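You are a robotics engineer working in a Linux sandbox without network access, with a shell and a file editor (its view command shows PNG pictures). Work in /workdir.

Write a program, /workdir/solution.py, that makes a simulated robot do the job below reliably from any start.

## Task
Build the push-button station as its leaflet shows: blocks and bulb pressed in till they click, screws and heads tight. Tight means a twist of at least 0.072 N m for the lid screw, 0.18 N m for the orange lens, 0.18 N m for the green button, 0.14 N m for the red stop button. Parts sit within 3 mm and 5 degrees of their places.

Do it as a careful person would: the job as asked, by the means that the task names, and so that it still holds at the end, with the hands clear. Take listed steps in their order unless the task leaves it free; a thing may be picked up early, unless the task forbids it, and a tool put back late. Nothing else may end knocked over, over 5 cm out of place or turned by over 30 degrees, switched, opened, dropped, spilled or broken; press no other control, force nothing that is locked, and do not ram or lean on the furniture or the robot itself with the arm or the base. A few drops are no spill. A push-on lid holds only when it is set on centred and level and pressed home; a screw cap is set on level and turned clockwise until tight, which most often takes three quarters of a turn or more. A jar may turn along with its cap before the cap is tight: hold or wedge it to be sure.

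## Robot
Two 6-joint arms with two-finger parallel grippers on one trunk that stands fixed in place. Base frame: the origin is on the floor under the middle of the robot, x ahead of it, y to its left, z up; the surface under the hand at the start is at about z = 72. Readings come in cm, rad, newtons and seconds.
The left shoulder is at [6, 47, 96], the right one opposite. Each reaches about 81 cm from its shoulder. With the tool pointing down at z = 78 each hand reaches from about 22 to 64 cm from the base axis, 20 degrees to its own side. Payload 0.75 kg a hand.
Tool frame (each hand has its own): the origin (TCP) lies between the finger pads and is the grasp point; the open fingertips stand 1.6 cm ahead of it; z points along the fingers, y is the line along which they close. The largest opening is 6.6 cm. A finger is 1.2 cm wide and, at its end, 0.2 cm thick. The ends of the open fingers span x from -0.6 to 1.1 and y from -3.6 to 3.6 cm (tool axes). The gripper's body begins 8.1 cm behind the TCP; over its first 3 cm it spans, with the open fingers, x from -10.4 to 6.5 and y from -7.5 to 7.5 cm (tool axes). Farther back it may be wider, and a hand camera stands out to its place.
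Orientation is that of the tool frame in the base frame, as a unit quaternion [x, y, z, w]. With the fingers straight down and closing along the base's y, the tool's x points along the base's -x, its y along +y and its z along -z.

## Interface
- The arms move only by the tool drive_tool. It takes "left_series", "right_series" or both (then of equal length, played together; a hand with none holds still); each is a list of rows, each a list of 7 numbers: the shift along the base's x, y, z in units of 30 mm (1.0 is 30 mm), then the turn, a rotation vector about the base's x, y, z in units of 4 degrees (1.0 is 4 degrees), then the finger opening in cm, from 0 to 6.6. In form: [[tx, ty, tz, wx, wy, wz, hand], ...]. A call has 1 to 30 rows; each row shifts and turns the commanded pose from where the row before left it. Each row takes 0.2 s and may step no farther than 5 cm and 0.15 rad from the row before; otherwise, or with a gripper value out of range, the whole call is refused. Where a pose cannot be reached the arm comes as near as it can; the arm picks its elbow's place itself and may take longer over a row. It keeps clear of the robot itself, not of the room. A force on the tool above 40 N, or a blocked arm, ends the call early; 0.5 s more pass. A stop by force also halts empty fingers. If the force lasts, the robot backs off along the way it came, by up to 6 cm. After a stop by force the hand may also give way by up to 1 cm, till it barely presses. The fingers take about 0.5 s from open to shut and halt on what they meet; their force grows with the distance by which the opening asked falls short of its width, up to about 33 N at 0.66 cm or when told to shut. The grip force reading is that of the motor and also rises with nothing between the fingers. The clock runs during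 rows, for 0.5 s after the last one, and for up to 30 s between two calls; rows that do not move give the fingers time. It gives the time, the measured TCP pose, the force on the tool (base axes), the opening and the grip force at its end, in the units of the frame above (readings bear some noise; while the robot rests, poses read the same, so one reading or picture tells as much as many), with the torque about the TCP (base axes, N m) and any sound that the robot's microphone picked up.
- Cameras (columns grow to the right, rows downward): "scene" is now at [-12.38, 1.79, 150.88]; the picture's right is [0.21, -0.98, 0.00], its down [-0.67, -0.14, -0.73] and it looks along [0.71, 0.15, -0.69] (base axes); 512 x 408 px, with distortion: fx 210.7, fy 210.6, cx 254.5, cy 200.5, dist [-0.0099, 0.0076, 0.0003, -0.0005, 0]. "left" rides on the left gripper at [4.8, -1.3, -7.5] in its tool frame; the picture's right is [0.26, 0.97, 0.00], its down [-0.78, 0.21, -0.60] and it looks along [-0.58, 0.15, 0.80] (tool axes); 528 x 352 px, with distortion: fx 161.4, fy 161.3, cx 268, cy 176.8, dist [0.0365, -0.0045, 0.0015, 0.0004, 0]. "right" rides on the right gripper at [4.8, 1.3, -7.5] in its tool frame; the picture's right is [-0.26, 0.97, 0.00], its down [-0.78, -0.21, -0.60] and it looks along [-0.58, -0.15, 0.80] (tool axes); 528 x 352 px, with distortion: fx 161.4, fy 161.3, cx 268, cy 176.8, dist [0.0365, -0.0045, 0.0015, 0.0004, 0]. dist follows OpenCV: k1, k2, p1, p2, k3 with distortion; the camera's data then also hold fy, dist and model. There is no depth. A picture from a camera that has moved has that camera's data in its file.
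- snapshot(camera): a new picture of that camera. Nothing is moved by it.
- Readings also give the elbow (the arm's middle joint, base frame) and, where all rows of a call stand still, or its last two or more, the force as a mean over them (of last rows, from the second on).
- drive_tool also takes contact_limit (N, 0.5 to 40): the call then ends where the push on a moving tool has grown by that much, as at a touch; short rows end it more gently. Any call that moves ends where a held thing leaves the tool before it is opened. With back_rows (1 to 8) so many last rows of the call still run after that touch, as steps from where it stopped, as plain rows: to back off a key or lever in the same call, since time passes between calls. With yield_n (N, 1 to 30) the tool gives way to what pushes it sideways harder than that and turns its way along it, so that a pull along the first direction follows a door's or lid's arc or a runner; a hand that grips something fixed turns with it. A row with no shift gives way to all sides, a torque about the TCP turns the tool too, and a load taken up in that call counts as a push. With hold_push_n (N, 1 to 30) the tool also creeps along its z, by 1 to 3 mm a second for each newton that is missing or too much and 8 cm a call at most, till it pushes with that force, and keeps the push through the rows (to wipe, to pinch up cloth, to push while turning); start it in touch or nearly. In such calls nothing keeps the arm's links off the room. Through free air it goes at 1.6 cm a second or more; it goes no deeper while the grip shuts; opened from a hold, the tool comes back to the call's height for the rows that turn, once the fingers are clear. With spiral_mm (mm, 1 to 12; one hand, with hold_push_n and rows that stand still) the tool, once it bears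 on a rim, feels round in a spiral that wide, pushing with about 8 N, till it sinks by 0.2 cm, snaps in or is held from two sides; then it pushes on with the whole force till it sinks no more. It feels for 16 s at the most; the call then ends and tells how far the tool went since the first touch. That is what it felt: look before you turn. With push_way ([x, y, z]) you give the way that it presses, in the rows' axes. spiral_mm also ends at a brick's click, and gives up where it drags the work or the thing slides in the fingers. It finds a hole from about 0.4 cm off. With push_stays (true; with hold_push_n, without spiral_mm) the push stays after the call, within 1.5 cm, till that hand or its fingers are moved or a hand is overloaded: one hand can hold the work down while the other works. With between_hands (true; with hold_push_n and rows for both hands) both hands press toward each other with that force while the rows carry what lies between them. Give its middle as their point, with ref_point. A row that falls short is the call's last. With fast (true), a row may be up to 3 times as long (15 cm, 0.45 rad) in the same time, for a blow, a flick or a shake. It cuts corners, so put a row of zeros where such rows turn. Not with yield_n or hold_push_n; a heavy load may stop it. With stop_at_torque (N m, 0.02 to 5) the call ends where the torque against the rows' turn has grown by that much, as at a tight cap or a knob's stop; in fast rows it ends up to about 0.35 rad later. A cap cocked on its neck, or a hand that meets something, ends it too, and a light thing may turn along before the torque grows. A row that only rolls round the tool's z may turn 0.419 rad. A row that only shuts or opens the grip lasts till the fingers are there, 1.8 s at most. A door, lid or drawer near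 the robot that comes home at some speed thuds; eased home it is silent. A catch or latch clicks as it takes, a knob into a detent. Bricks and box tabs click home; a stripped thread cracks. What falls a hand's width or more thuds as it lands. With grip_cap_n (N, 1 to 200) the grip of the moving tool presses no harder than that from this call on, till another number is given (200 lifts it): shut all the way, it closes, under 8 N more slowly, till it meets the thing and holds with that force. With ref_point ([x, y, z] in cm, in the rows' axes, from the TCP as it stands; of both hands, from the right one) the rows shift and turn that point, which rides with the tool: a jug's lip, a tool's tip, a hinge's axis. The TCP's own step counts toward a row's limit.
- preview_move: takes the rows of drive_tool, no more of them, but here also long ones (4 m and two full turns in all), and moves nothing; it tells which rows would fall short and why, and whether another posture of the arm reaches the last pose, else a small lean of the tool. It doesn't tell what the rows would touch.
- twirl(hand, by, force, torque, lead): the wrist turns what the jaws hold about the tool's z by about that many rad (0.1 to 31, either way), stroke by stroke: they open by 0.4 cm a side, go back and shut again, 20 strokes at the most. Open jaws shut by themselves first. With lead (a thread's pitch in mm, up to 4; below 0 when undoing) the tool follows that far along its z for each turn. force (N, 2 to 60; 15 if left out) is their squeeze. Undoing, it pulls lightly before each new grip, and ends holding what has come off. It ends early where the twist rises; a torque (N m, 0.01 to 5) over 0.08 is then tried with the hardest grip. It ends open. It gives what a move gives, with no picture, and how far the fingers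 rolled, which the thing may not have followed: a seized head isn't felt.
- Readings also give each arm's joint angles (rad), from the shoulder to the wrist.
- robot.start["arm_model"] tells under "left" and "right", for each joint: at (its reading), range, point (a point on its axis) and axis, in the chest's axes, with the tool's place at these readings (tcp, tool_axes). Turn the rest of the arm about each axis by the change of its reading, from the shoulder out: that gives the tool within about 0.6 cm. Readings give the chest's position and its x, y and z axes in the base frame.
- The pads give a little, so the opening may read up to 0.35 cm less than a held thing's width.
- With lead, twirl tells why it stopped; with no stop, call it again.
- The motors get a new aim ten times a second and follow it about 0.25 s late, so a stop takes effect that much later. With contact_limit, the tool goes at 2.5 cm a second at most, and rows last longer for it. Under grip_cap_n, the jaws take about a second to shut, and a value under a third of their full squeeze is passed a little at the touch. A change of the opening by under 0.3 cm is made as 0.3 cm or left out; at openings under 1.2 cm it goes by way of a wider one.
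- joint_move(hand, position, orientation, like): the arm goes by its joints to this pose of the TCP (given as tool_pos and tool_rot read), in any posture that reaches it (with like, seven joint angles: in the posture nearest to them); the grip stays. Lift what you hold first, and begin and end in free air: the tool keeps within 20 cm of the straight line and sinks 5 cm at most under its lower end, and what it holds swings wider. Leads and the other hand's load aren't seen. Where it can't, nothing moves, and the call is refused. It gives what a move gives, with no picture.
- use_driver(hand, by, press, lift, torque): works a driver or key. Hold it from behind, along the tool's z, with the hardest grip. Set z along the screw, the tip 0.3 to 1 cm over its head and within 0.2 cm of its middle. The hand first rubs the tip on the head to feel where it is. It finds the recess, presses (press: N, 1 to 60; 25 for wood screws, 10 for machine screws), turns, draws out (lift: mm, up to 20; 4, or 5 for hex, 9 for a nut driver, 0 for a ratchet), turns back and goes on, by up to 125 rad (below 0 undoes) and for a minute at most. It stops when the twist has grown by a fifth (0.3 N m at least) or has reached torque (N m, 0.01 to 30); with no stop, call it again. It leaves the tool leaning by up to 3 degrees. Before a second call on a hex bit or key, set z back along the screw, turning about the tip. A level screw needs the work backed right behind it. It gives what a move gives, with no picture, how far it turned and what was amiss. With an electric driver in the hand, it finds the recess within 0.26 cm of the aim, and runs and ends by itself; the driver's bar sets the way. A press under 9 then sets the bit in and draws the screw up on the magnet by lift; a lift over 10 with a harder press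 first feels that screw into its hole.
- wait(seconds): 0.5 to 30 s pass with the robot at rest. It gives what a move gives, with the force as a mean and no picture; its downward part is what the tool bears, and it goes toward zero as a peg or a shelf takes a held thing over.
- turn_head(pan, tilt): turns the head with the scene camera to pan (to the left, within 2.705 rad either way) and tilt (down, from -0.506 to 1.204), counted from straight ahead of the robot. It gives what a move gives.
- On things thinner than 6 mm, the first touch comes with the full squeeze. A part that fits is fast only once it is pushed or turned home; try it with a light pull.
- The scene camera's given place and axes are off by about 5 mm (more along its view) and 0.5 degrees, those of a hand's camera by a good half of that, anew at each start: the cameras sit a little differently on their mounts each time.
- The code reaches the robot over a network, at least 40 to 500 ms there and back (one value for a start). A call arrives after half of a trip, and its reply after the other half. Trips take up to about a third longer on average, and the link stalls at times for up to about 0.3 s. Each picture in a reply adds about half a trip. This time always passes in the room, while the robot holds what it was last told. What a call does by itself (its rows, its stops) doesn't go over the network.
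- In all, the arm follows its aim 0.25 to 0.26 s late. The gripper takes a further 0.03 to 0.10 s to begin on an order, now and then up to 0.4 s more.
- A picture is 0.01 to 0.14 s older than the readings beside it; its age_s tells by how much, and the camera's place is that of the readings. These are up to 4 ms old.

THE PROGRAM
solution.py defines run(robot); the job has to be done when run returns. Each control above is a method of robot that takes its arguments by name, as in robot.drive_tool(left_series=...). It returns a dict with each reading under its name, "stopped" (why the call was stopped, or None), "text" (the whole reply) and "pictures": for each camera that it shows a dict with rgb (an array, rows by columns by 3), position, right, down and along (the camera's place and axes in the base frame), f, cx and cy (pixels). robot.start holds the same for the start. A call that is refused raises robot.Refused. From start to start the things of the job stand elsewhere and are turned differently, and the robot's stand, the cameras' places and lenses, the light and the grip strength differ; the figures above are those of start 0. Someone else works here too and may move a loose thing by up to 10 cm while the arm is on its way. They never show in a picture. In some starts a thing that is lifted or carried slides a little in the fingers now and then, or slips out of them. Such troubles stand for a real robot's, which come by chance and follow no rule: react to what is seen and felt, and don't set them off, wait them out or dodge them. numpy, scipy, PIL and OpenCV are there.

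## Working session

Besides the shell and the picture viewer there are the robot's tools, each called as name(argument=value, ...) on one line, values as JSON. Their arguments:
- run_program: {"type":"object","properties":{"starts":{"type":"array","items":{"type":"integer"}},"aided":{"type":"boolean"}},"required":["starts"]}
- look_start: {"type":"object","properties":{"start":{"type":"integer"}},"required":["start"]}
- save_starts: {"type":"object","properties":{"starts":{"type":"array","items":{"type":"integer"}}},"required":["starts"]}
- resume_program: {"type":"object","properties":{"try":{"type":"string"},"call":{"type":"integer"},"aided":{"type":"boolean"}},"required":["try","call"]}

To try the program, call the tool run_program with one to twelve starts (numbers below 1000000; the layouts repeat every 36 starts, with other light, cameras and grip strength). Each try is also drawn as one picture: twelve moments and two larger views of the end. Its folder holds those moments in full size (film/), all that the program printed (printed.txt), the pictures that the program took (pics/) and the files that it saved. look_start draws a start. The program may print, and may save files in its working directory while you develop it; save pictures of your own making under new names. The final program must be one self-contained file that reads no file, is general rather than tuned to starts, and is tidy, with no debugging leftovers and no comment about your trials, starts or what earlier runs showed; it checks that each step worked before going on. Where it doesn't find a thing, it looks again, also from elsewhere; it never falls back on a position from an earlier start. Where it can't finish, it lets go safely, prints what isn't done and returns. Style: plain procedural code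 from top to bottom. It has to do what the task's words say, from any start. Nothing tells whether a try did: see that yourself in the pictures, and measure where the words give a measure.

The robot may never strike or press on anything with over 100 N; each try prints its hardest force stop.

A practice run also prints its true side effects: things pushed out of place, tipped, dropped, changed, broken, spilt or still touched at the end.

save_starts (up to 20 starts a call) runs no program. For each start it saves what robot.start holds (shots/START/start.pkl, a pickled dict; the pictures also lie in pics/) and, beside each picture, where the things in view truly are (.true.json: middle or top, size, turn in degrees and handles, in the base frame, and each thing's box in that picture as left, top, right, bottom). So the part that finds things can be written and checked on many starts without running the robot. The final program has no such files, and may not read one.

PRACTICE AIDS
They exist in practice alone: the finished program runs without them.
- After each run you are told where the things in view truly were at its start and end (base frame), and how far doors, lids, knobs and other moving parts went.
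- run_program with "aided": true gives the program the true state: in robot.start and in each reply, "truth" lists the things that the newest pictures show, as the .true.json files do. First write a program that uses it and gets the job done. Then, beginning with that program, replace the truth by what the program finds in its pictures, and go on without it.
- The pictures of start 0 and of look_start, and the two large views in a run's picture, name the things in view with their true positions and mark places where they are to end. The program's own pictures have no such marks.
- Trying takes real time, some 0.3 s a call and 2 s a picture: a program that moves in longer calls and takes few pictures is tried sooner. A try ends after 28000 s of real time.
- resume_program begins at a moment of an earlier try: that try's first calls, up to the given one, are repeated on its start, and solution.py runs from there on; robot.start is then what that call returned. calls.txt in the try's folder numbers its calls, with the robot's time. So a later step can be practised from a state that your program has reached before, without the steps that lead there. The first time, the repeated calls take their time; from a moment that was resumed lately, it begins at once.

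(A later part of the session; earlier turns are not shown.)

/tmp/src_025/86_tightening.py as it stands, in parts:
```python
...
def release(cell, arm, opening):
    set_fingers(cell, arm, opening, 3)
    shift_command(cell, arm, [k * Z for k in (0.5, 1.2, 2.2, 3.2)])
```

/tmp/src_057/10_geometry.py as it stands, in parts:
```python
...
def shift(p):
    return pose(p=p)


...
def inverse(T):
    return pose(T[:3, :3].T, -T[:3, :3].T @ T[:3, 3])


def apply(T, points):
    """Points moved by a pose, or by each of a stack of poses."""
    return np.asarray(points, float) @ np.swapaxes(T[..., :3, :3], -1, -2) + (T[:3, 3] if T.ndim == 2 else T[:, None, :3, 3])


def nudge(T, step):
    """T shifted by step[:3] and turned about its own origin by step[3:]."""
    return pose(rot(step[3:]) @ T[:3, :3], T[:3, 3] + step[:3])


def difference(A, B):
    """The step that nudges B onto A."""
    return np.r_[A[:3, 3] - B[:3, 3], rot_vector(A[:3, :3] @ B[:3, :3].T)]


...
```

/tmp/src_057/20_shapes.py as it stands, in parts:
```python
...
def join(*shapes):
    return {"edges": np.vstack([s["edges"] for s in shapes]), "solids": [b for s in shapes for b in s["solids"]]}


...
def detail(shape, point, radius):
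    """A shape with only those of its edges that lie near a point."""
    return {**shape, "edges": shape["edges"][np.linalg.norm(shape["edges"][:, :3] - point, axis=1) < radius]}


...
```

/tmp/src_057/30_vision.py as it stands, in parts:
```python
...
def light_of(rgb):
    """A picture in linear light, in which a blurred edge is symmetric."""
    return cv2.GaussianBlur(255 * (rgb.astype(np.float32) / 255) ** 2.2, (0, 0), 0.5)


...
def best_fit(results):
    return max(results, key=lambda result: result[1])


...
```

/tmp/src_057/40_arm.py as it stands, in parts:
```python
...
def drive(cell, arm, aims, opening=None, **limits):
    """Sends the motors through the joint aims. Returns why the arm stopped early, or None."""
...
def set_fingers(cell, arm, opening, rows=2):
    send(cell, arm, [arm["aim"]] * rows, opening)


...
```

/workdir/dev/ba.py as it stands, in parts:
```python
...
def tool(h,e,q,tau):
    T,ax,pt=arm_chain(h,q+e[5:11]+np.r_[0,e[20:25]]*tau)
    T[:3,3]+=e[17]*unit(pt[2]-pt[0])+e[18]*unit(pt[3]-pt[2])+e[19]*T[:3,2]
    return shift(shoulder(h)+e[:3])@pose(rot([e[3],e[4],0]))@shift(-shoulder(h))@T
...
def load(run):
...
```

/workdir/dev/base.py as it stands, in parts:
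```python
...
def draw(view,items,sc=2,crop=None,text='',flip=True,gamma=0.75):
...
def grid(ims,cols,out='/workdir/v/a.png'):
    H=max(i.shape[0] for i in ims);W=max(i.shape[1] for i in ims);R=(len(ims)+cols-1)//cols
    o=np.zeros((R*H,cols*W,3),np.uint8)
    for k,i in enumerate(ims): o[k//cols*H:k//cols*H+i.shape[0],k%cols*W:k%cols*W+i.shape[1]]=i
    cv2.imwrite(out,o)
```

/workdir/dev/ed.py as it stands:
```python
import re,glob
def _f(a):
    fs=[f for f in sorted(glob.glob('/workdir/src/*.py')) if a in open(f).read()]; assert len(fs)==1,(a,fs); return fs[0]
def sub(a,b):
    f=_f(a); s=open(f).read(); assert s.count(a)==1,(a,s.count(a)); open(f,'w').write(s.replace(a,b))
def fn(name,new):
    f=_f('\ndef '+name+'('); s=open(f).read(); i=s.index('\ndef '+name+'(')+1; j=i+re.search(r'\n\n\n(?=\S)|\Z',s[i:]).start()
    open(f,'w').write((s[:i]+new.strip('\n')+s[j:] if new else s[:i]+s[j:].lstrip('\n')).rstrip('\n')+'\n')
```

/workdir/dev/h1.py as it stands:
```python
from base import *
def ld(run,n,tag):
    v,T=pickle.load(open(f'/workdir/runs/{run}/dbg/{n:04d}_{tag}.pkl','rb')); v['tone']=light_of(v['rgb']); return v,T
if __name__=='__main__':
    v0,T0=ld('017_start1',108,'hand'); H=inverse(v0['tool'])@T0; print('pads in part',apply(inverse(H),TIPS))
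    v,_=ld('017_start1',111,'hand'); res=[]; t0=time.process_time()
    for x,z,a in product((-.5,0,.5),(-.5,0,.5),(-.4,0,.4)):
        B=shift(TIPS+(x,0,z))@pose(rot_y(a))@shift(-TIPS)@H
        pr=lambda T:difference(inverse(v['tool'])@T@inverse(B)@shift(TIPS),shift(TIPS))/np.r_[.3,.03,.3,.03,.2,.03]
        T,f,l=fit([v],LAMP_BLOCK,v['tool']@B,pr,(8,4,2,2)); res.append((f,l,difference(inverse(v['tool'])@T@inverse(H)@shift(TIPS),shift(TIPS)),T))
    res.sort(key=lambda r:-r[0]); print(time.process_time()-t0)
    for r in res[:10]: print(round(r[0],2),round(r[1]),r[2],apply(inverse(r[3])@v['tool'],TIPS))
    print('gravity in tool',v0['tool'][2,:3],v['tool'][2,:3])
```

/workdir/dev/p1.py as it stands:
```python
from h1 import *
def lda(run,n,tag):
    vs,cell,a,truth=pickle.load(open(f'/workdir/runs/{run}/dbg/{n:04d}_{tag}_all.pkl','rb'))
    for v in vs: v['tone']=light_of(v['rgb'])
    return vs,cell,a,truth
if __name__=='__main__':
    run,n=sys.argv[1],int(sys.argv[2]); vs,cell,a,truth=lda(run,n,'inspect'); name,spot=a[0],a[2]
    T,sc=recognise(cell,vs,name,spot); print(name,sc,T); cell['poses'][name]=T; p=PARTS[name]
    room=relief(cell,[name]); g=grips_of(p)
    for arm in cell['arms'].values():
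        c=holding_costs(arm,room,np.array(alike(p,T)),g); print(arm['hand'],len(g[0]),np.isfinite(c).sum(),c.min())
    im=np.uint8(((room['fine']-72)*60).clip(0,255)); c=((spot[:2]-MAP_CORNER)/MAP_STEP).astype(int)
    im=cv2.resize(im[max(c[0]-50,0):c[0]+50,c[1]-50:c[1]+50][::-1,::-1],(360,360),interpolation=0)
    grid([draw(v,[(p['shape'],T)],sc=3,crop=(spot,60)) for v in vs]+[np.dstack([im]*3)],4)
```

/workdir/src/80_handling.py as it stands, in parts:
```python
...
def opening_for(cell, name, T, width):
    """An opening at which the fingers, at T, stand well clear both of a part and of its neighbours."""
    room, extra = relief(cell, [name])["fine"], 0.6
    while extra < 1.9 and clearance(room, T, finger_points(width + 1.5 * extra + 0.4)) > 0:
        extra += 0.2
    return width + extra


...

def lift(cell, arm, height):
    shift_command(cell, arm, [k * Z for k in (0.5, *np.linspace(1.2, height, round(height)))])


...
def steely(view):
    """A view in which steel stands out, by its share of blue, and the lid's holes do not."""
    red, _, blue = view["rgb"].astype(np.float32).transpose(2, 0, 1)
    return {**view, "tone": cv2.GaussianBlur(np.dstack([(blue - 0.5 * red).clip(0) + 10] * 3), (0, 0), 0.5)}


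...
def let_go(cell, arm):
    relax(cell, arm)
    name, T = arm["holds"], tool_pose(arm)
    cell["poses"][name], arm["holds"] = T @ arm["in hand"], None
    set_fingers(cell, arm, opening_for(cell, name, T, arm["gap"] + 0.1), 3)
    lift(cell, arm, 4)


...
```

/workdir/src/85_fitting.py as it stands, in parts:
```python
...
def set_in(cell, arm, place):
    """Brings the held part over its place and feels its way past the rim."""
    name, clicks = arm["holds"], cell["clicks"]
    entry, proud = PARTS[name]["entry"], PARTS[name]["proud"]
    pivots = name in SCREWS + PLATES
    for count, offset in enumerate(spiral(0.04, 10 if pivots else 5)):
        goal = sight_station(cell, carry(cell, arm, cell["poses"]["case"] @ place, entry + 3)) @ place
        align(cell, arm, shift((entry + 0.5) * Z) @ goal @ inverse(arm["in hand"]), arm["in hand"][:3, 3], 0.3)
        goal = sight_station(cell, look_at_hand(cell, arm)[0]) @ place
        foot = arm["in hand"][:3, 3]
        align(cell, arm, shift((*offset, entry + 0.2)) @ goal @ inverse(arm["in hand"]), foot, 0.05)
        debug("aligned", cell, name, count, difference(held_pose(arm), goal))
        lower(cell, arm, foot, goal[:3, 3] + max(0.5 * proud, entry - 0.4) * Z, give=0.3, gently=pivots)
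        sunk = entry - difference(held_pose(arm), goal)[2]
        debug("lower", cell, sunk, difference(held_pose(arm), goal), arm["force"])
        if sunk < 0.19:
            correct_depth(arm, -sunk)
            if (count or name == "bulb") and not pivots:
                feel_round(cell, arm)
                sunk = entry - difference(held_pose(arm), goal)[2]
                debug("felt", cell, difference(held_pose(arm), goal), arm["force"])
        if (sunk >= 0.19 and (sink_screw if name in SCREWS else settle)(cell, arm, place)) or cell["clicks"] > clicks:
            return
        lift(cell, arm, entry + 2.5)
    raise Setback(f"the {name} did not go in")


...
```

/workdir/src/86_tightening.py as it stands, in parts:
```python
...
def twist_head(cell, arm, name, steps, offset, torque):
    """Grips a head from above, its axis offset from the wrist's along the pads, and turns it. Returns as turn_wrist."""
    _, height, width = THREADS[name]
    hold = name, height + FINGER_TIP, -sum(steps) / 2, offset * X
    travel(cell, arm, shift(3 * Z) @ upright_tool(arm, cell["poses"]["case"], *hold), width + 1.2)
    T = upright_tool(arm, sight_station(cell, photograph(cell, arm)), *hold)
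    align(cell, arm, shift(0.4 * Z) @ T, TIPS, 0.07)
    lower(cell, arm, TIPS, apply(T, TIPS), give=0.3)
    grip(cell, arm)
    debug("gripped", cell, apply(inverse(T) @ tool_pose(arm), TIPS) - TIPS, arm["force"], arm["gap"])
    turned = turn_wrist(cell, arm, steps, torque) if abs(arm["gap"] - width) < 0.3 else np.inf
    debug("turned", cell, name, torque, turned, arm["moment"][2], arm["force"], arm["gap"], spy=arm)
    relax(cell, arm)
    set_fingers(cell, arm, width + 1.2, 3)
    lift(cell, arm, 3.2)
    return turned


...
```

```bash
cd /workdir/dev; python - <<'E'
from ed import *
sub('''def lift(cell, arm, height):''','''def release(cell, arm, opening):
    """Eases the squeeze before the fingers open, for a sudden release makes a light part jump."""
    drive(cell, arm, [arm["aim"]] * 3, grip_cap_n=2)
    drive(cell, arm, [arm["aim"]] * 3, opening)
    drive(cell, arm, [arm["aim"]], grip_cap_n=200)


def lift(cell, arm, height):''')
sub('''    set_fingers(cell, arm, opening_for(cell, name, T, arm["gap"] + 0.1), 3)''','''    release(cell, arm, opening_for(cell, name, T, arm["gap"] + 0.1))''')
sub('''    set_fingers(cell, arm, width + 1.2, 3)''','''    release(cell, arm, width + 1.2)''')
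sub('''give=0.3, gently=pivots)''','''give=0.6 if pivots else 0.3, gently=pivots)''')
E
grep -n "set_fingers\|let_go" ../src/88*.py; cat > k9.py <<'E'
from p1 import *
ims=[]
def ld(run,n,tag='hand'):
    v,T=pickle.load(open(f'/workdir/runs/{run}/dbg/{n:04d}_{tag}.pkl','rb')); v['tone']=light_of(v['rgb']); return v,inverse(v['tool'])@T
v,G=ld('062_start105',823); head=shift(3.8*Z)
for n in (828,844,856,868,878,894,906,918):
    v,H=ld('062_start105',n); sv=steely(v); tool=v['tool']; res=[]
    for angle in np.linspace(-0.7,0.3,17):
        start=nudge(G@head,np.r_[0,0,0,0,angle,0])
        prior=lambda T: difference(inverse(tool)@T@head,start)/(0.01,0.01,0.01,0.03,0.06,0.01)
        T,found,length=fit([sv],detail(SCREW,0,1.2),tool@start@inverse(head),prior,(3,2,2))
        res.append((T,found*min(length/13,1),found,length,difference(inverse(tool)@T,G)[4]))
    print(n,'used %.2f'%difference(H,G)[4],' '.join('%.2f:%.2f/%.0f'%(r[4],r[2],r[3]) for r in res if r[2]>0.45))
    ims.append(draw(v,[(SCREW,best_fit(res)[0])],sc=6,crop=(apply(tool@H,2*Z),30)))
grid(ims,4)
E
python k9.py
```

```text
828 used -0.01 -0.30:0.73/2 -0.29:0.85/2 -0.13:0.67/11 -0.07:0.51/15 -0.01:0.82/18 -0.01:0.82/18
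844 used -0.07 -0.49:0.62/5 -0.40:0.68/3 -0.39:0.56/2 -0.31:0.49/2 -0.30:0.73/2 -0.11:0.73/10 -0.11:0.91/12 -0.10:0.88/13
856 used -0.09 -0.65:0.74/8 -0.64:0.73/8 -0.63:0.72/8 -0.30:0.55/2 -0.17:0.62/9 -0.16:0.61/9
868 used -0.05 -0.58:0.78/6 -0.57:0.81/6 -0.56:0.81/6 -0.41:0.49/3 -0.31:0.59/2 -0.30:0.79/2 -0.16:0.73/9 -0.16:0.78/9
878 used -0.01 -0.51:0.59/5 -0.50:0.85/4 -0.30:0.66/2 -0.17:0.86/9 -0.16:0.76/9 -0.16:0.63/10
894 used 0.06 -0.30:0.51/2 -0.18:0.74/7 -0.18:0.74/7
906 used 0.08 -0.37:0.47/2 -0.35:0.51/2
918 used 0.15 
```

View /workdir/v/a.png

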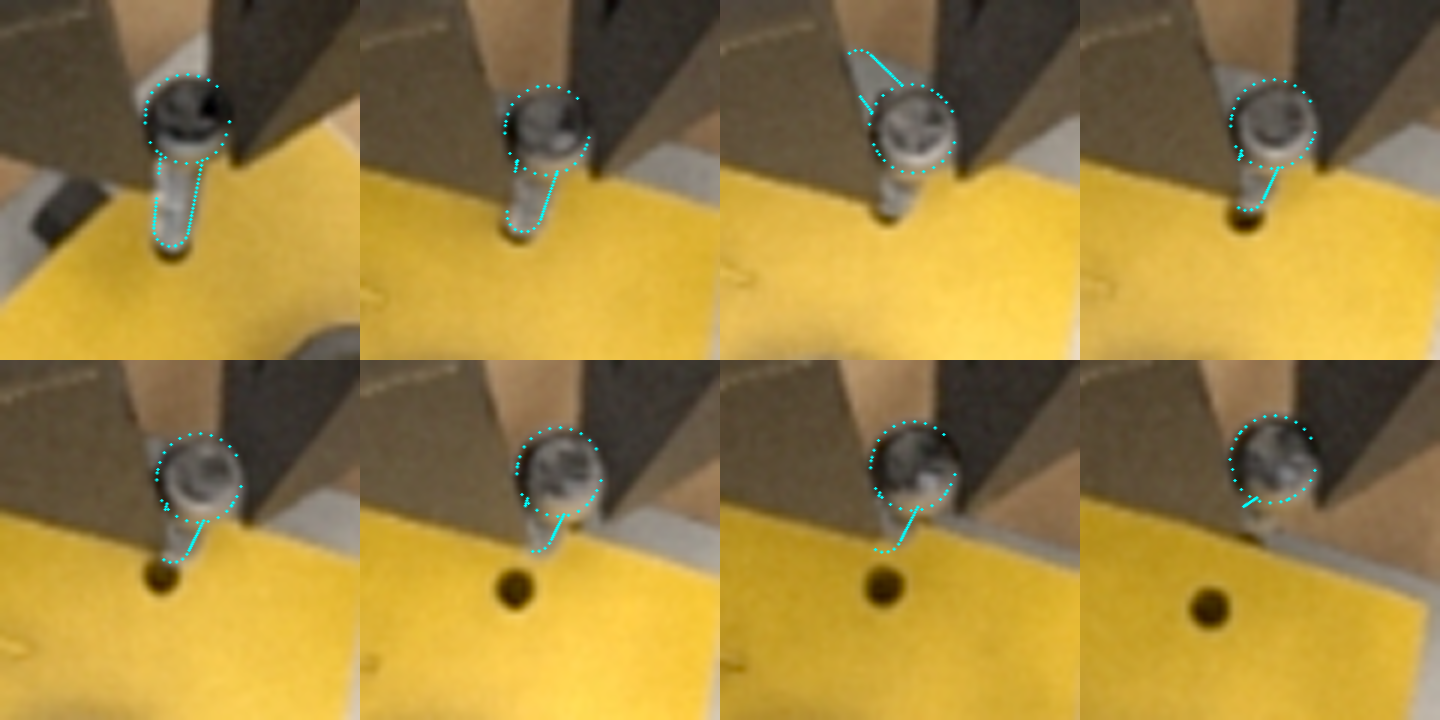

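```bash
cd /workdir && ls src dev && wc -l src/* && cat src/80_handling*
```

```text
dev:
__pycache__
a1.py
a2.py
a3.py
a4.py
a5.py
a6.py
a7.py
ba.py
base.py
build.py
c1.py
c2.py
cell_13.pkl
cell_24.pkl
cell_32.pkl
cov.py
d1.py
d1.sh
d2.py
d3.py
d4.py
d5.py
d6.py
d7.py
d8.py
devrun.py
dim.py
dims2.json
dims_new.json
e1.py
ed.py
ex.py
f1.py
f2.py
h1.py
h2.py
k1.py
k2.py
k3.py
k4.py
k5.py
k6.py
k7.py
k8.py
k9.py
kin.py
l1.py
l2.py
m.py
m2.py
mc.py
mc2.py
mc3.py
mc4.py
mdl.py
mm.py
mont.py
ov.py
p1.py
p2.py
p3.py
p4.py
plates.py
probe.py
q1.py
q2.py
q3.py
q4.py
q5.py
q6.py
q7.py
q8.py
q9.py
r1.py
r2.py
rs.py
rs2.py
s.sh
s1.py
s10.py
s11.py
s12.py
s13.py
s2.py
s3.py
s4.py
s5.py
s6.py
s7.py
s8.py
s9.py
show.py
shp.py
stub.py
t.sh
tr.py
tr2.py
tr3.py
w.sh
w1.py
z1.py

src:
00_head.py
10_geometry.py
20_shapes.py
25_kit.py
27_parts.py
30_vision.py
40_arm.py
45_room.py
50_survey.py
60_finding.py
70_planning.py
80_handling.py
85_fitting.py
86_tightening.py
87_station.py
88_driver.py
90_run.py
     9 src/00_head.py
   115 src/10_geometry.py
    86 src/20_shapes.py
    89 src/25_kit.py
    71 src/27_parts.py
   166 src/30_vision.py
   231 src/40_arm.py
    79 src/45_room.py
   223 src/50_survey.py
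   320 src/60_finding.py
   134 src/70_planning.py
   192 src/80_handling.py
   228 src/85_fitting.py
    82 src/86_tightening.py
    97 src/87_station.py
   144 src/88_driver.py
    75 src/90_run.py
  2341 total
# ---------------------------------------------------------------- picking up and putting down

TIPS, PADS = np.array([PAD_X, 0, FINGER_TIP]), np.array([PAD_X, 0, 0.4])


def opening_for(cell, name, T, width):
    """An opening at which the fingers, at T, stand well clear both of a part and of its neighbours."""
    room, extra = relief(cell, [name])["fine"], 0.6
    while extra < 1.9 and clearance(room, T, finger_points(width + 1.5 * extra + 0.4)) > 0:
        extra += 0.2
    return width + extra


def grip(cell, arm):
    set_fingers(cell, arm, 0, 1)
    set_fingers(cell, arm, 0, 2)


def release(cell, arm, opening):
    """Eases the squeeze before the fingers open, for a sudden release makes a light part jump."""
    drive(cell, arm, [arm["aim"]] * 3, grip_cap_n=2)
    drive(cell, arm, [arm["aim"]] * 3, opening)
    drive(cell, arm, [arm["aim"]], grip_cap_n=200)


def lift(cell, arm, height):
    shift_command(cell, arm, [k * Z for k in (0.5, *np.linspace(1.2, height, round(height)))])


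def fit_in_hand(view, part, in_hand, others, pivot_sd):
    """Fits a part that is pinched between the fingers: it can slide along the pads and pivot between them."""
    tool, pads, creep = view["tool"], shift(TIPS - 0.3 * Z), part["creep"]
    spread = np.r_[creep * np.array([1, 0.64, 1]), np.radians([2, pivot_sd, 2])]

    def prior(T):
        return difference(inverse(tool) @ T @ inverse(in_hand) @ pads, pads) / spread

    T, found, length = fit([view], part["shape"], tool @ in_hand, prior, (14,) * (creep > 0.2) + (8, 4, 2, 2), others)
    return inverse(tool) @ T, found * length / (length + 20)


def steely(view):
    """A view in which steel stands out, by its share of blue, and the lid's holes do not."""
    red, _, blue = view["rgb"].astype(np.float32).transpose(2, 0, 1)
    return {**view, "tone": cv2.GaussianBlur(np.dstack([(blue - 0.5 * red).clip(0) + 10] * 3), (0, 0), 0.5)}


def fit_screw_point(view, in_hand):
    """Fits the point of a held screw, which pivots easily about its head."""
    tool, head, fits = view["tool"], shift(3.8 * Z), []
    for angle in np.linspace(-0.3, 0.3, 11):
        start = nudge(in_hand @ head, np.r_[0, 0, 0, 0, angle, 0])

        def prior(T):
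            return difference(inverse(tool) @ T @ head, start) / (0.01, 0.01, 0.01, 0.03, 0.06, 0.01)

        T, found, length = fit([view], detail(SCREW, 0, 1.2), tool @ start @ inverse(head), prior, (3, 2, 2))
        fits.append((inverse(tool) @ T, found * min(length / 13, 1)))
    return best_fit(fits)


def look_at_hand(cell, arm, guesses=()):
    """Measures how the held part sits between the fingers: about as it was gripped, or as in one of the guesses.

    Returns the picture, with the part as a solid in it, and whether the part was made out.
    """
    view, part, others = photograph(cell, arm), PARTS[arm["holds"]], solids_about(cell)
    creeps = (0, 0.35, 0.7) if arm["holds"] == "screwdriver" else (0,)
    starts = [T @ shift(k * Z) for T in (arm["as gripped"], *guesses) for k in creeps]
    pivot_sd, pivots = (2, (0,)) if arm["holds"] in HEADS else (6, (-0.5, 0, 0.5))
    in_hand, found = best_fit([fit_in_hand(view, part, T, others, pivot_sd) for T in starts])
    if found < 0.7 and arm["holds"] not in SCREWS:
        slides = [pose(rot_y(angle), TIPS + (x, 0, z)) @ shift(-TIPS) @ arm["as gripped"]
                  for x, z, angle in product((-0.4, 0, 0.4), (-0.3, 0.15, 0.6), pivots)]
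        if arm["holds"] == "lid":
            slides += [arm["as gripped"] @ pose(rot_z(angle)) for angle in np.linspace(-0.8, 0.8, 32)]
        slid = best_fit([fit_in_hand(view, part, T, others, pivot_sd) for T in slides])
        if slid[1] > found + 0.1:
            in_hand, found = slid
            arm["as gripped"] = in_hand
    if arm["holds"] in SCREWS:
        pointed = fit_screw_point(steely(view), in_hand)
        in_hand, found = pointed if pointed[1] > 0.55 else (in_hand, found)
    elif arm["holds"] == "screwdriver":
        arm["as gripped"] = in_hand
    debug("hand", cell, view, part["shape"], view["tool"] @ in_hand, found, difference(in_hand @ inverse(arm["in hand"]) @ shift(TIPS), shift(TIPS)), arm["gap"])
    arm["in hand"] = in_hand
    view["solids"] = view["solids"] + moved(part["shape"], view["tool"] @ in_hand)["solids"]
    return view, found > 0.22 and arm["gap"] > 0.2


def pick(cell, name, move):
    """Takes a loose part from where it is seen at the last moment."""
    arm, part, width = move["arm"], PARTS[name], move["width"]
    T = move["from"] @ move["grip"]
    make_way(cell, arm)
    travel(cell, arm, shift(4.5 * unit(Z - T[:3, 2])) @ T, 6.6)
    view, prior = photograph(cell, arm), near_pose(move["from"], (0.3, 0.3, 0.05), (0.7, 0.7, 4))
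    seen, found, _ = fit([view], part["shape"], move["from"], prior, (6, 3, 2), solids_about(cell, [name]))
    debug("hover", cell, view, part["shape"], seen, found, difference(seen, move["from"]))
    if found < 0.22:
        raise Setback(f"the {name} is not where it was")
    if part["turns"] == ROUND:
        seen = seen @ pose(rot_z(-yaw_of(inverse(move["from"]) @ seen)))
    T = seen @ move["grip"]
    arm["opening"] = opening_for(cell, name, T, width)
    align(cell, arm, shift(0.6 * Z) @ T, TIPS, 0.1)
    lower(cell, arm, TIPS, apply(T, TIPS))
    grip(cell, arm)
    debug("grip", cell, arm["gap"], width, difference(tool_pose(arm), T))
    off = difference(inverse(T) @ tool_pose(arm), pose())
    arm["in hand"] = arm["as gripped"] = inverse(move["grip"] @ pose(rot_y(off[4]), off[:3] * (1, 0, 1)))
    arm["holds"] = name
    cell["poses"].pop(name)
    glide(cell, arm, shift(4 * Z) @ tool_pose(arm))
    if not (-0.35 - part["creep"] < arm["gap"] - width < 0.3 and look_at_hand(cell, arm)[1]):
        raise Setback(f"the {name} was not gripped")


def drag_free(cell, name):
    """Sets shut fingers on a part that they cannot get round, and drags it to where there is more room."""
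    points, heights = apply(cell["poses"][name], PARTS[name]["shape"]["edges"][:, :3]), relief(cell, [name])["fine"]
    ways = np.c_[circle(0, 0, 1, 24), np.zeros(24)]
    climbs = sum((height_at(heights, points + k * ways[:, None]) - points[:, 2]).clip(0).mean(1) for k in range(1, 5))
    way = ways[(climbs + 0.01 * ways[:, 0]).argmin()]
    middle = middle_of(cell, name)
    arm, top = nearest_arm(cell, middle), np.r_[middle[:2], points[:, 2].max()]
    T = pose(viewpoint(cell, arm, middle, 1)[:3, :3], top) @ shift(-TIPS)
    make_way(cell, arm)
    travel(cell, arm, shift(3 * Z) @ T, 0)
    align(cell, arm, shift(Z) @ T, TIPS, 0.15)
    lower(cell, arm, TIPS, middle - Z, give=0.3)
    debug("dragging", cell, way, apply(tool_pose(arm), TIPS) - top, arm["force"], T[:3, 2])
    shift_command(cell, arm, np.linspace(0, 3, 13)[1:, None] * way)
    debug("dragged", cell, apply(tool_pose(arm), TIPS) - top, arm["force"])
    lift(cell, arm, 4)


def let_go(cell, arm):
    relax(cell, arm)
    name, T = arm["holds"], tool_pose(arm)
    cell["poses"][name], arm["holds"] = T @ arm["in hand"], None
    release(cell, arm, opening_for(cell, name, T, arm["gap"] + 0.1))
    lift(cell, arm, 4)


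def choose_turn(cell, arm, goal):
    """Of the turns in which the held part looks the same, goes by the handiest for a goal. Returns whether any will do."""
    count = PARTS[arm["holds"]]["turns"]
    turns = [pose(rot_z(2 * pi * k / count)) for k in range(count)]
    costs = costs_as_held(cell, arm, [goal @ turn for turn in turns]) + 0.3 * (np.arange(count) > 0)
    for key in ("in hand", "as gripped"):
        arm[key] = arm[key] @ inverse(turns[costs.argmin()])
    return np.isfinite(costs.min())


def carry(cell, arm, goal, height):
    """Brings the held part to a height above a goal, also if it slides on the way. Returns the picture from there."""
    for _ in range(4):
        if not choose_turn(cell, arm, shift(1.4 * Z) @ goal):
            break
        before = arm["in hand"]
        travel(cell, arm, shift(height * Z) @ goal @ inverse(before))
        view, held = look_at_hand(cell, arm)
        if held and np.linalg.norm(difference(arm["in hand"], before) * (1, 1, 1, 3, 3, 3)) < 0.5:
            return view
    raise Setback(f"the {arm['holds']} has slid in the fingers")


def put_down(cell, arm, goal):
    carry(cell, arm, goal, 3)
    middle, T = apply(arm["in hand"], PARTS[arm["holds"]]["middle"]), goal @ inverse(arm["in hand"])
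    align(cell, arm, shift(0.5 * Z) @ T, middle, 0.5)
    lower(cell, arm, middle, apply(T, middle) - 0.1 * Z)
    let_go(cell, arm)


def lay_aside(cell, arm):
    """Puts the held part on a free spot in whatever way the grip allows, feeling for the board."""
    room, part = relief(cell), PARTS[arm["holds"]]
    places, tolls = zip(*[(T, toll) for place, toll in resting_places(cell, room, part) for T in alike(part, place)])
    costs = costs_as_held(cell, arm, [shift(0.3 * Z) @ T for T in places]) + tolls
    if np.isfinite(costs.min()):
        T = places[costs.argmin()] @ inverse(arm["in hand"])
    else:
        spot = min(free_spots(cell, room, part["radius"]), key=lambda spot: np.linalg.norm(spot - shoulder(arm["hand"])))
        T = pointing(arm["hand"], spot, 10)
        T[2, 3] -= clearance(room["fine"], T, np.vstack([TIPS, apply(arm["in hand"], part["corners"])]))
    travel(cell, arm, shift(4 * Z) @ T)
    align(cell, arm, shift(2 * Z) @ T, TIPS, 0.5)
    lower(cell, arm, TIPS, apply(T, TIPS) - Z)
    let_go(cell, arm)
```

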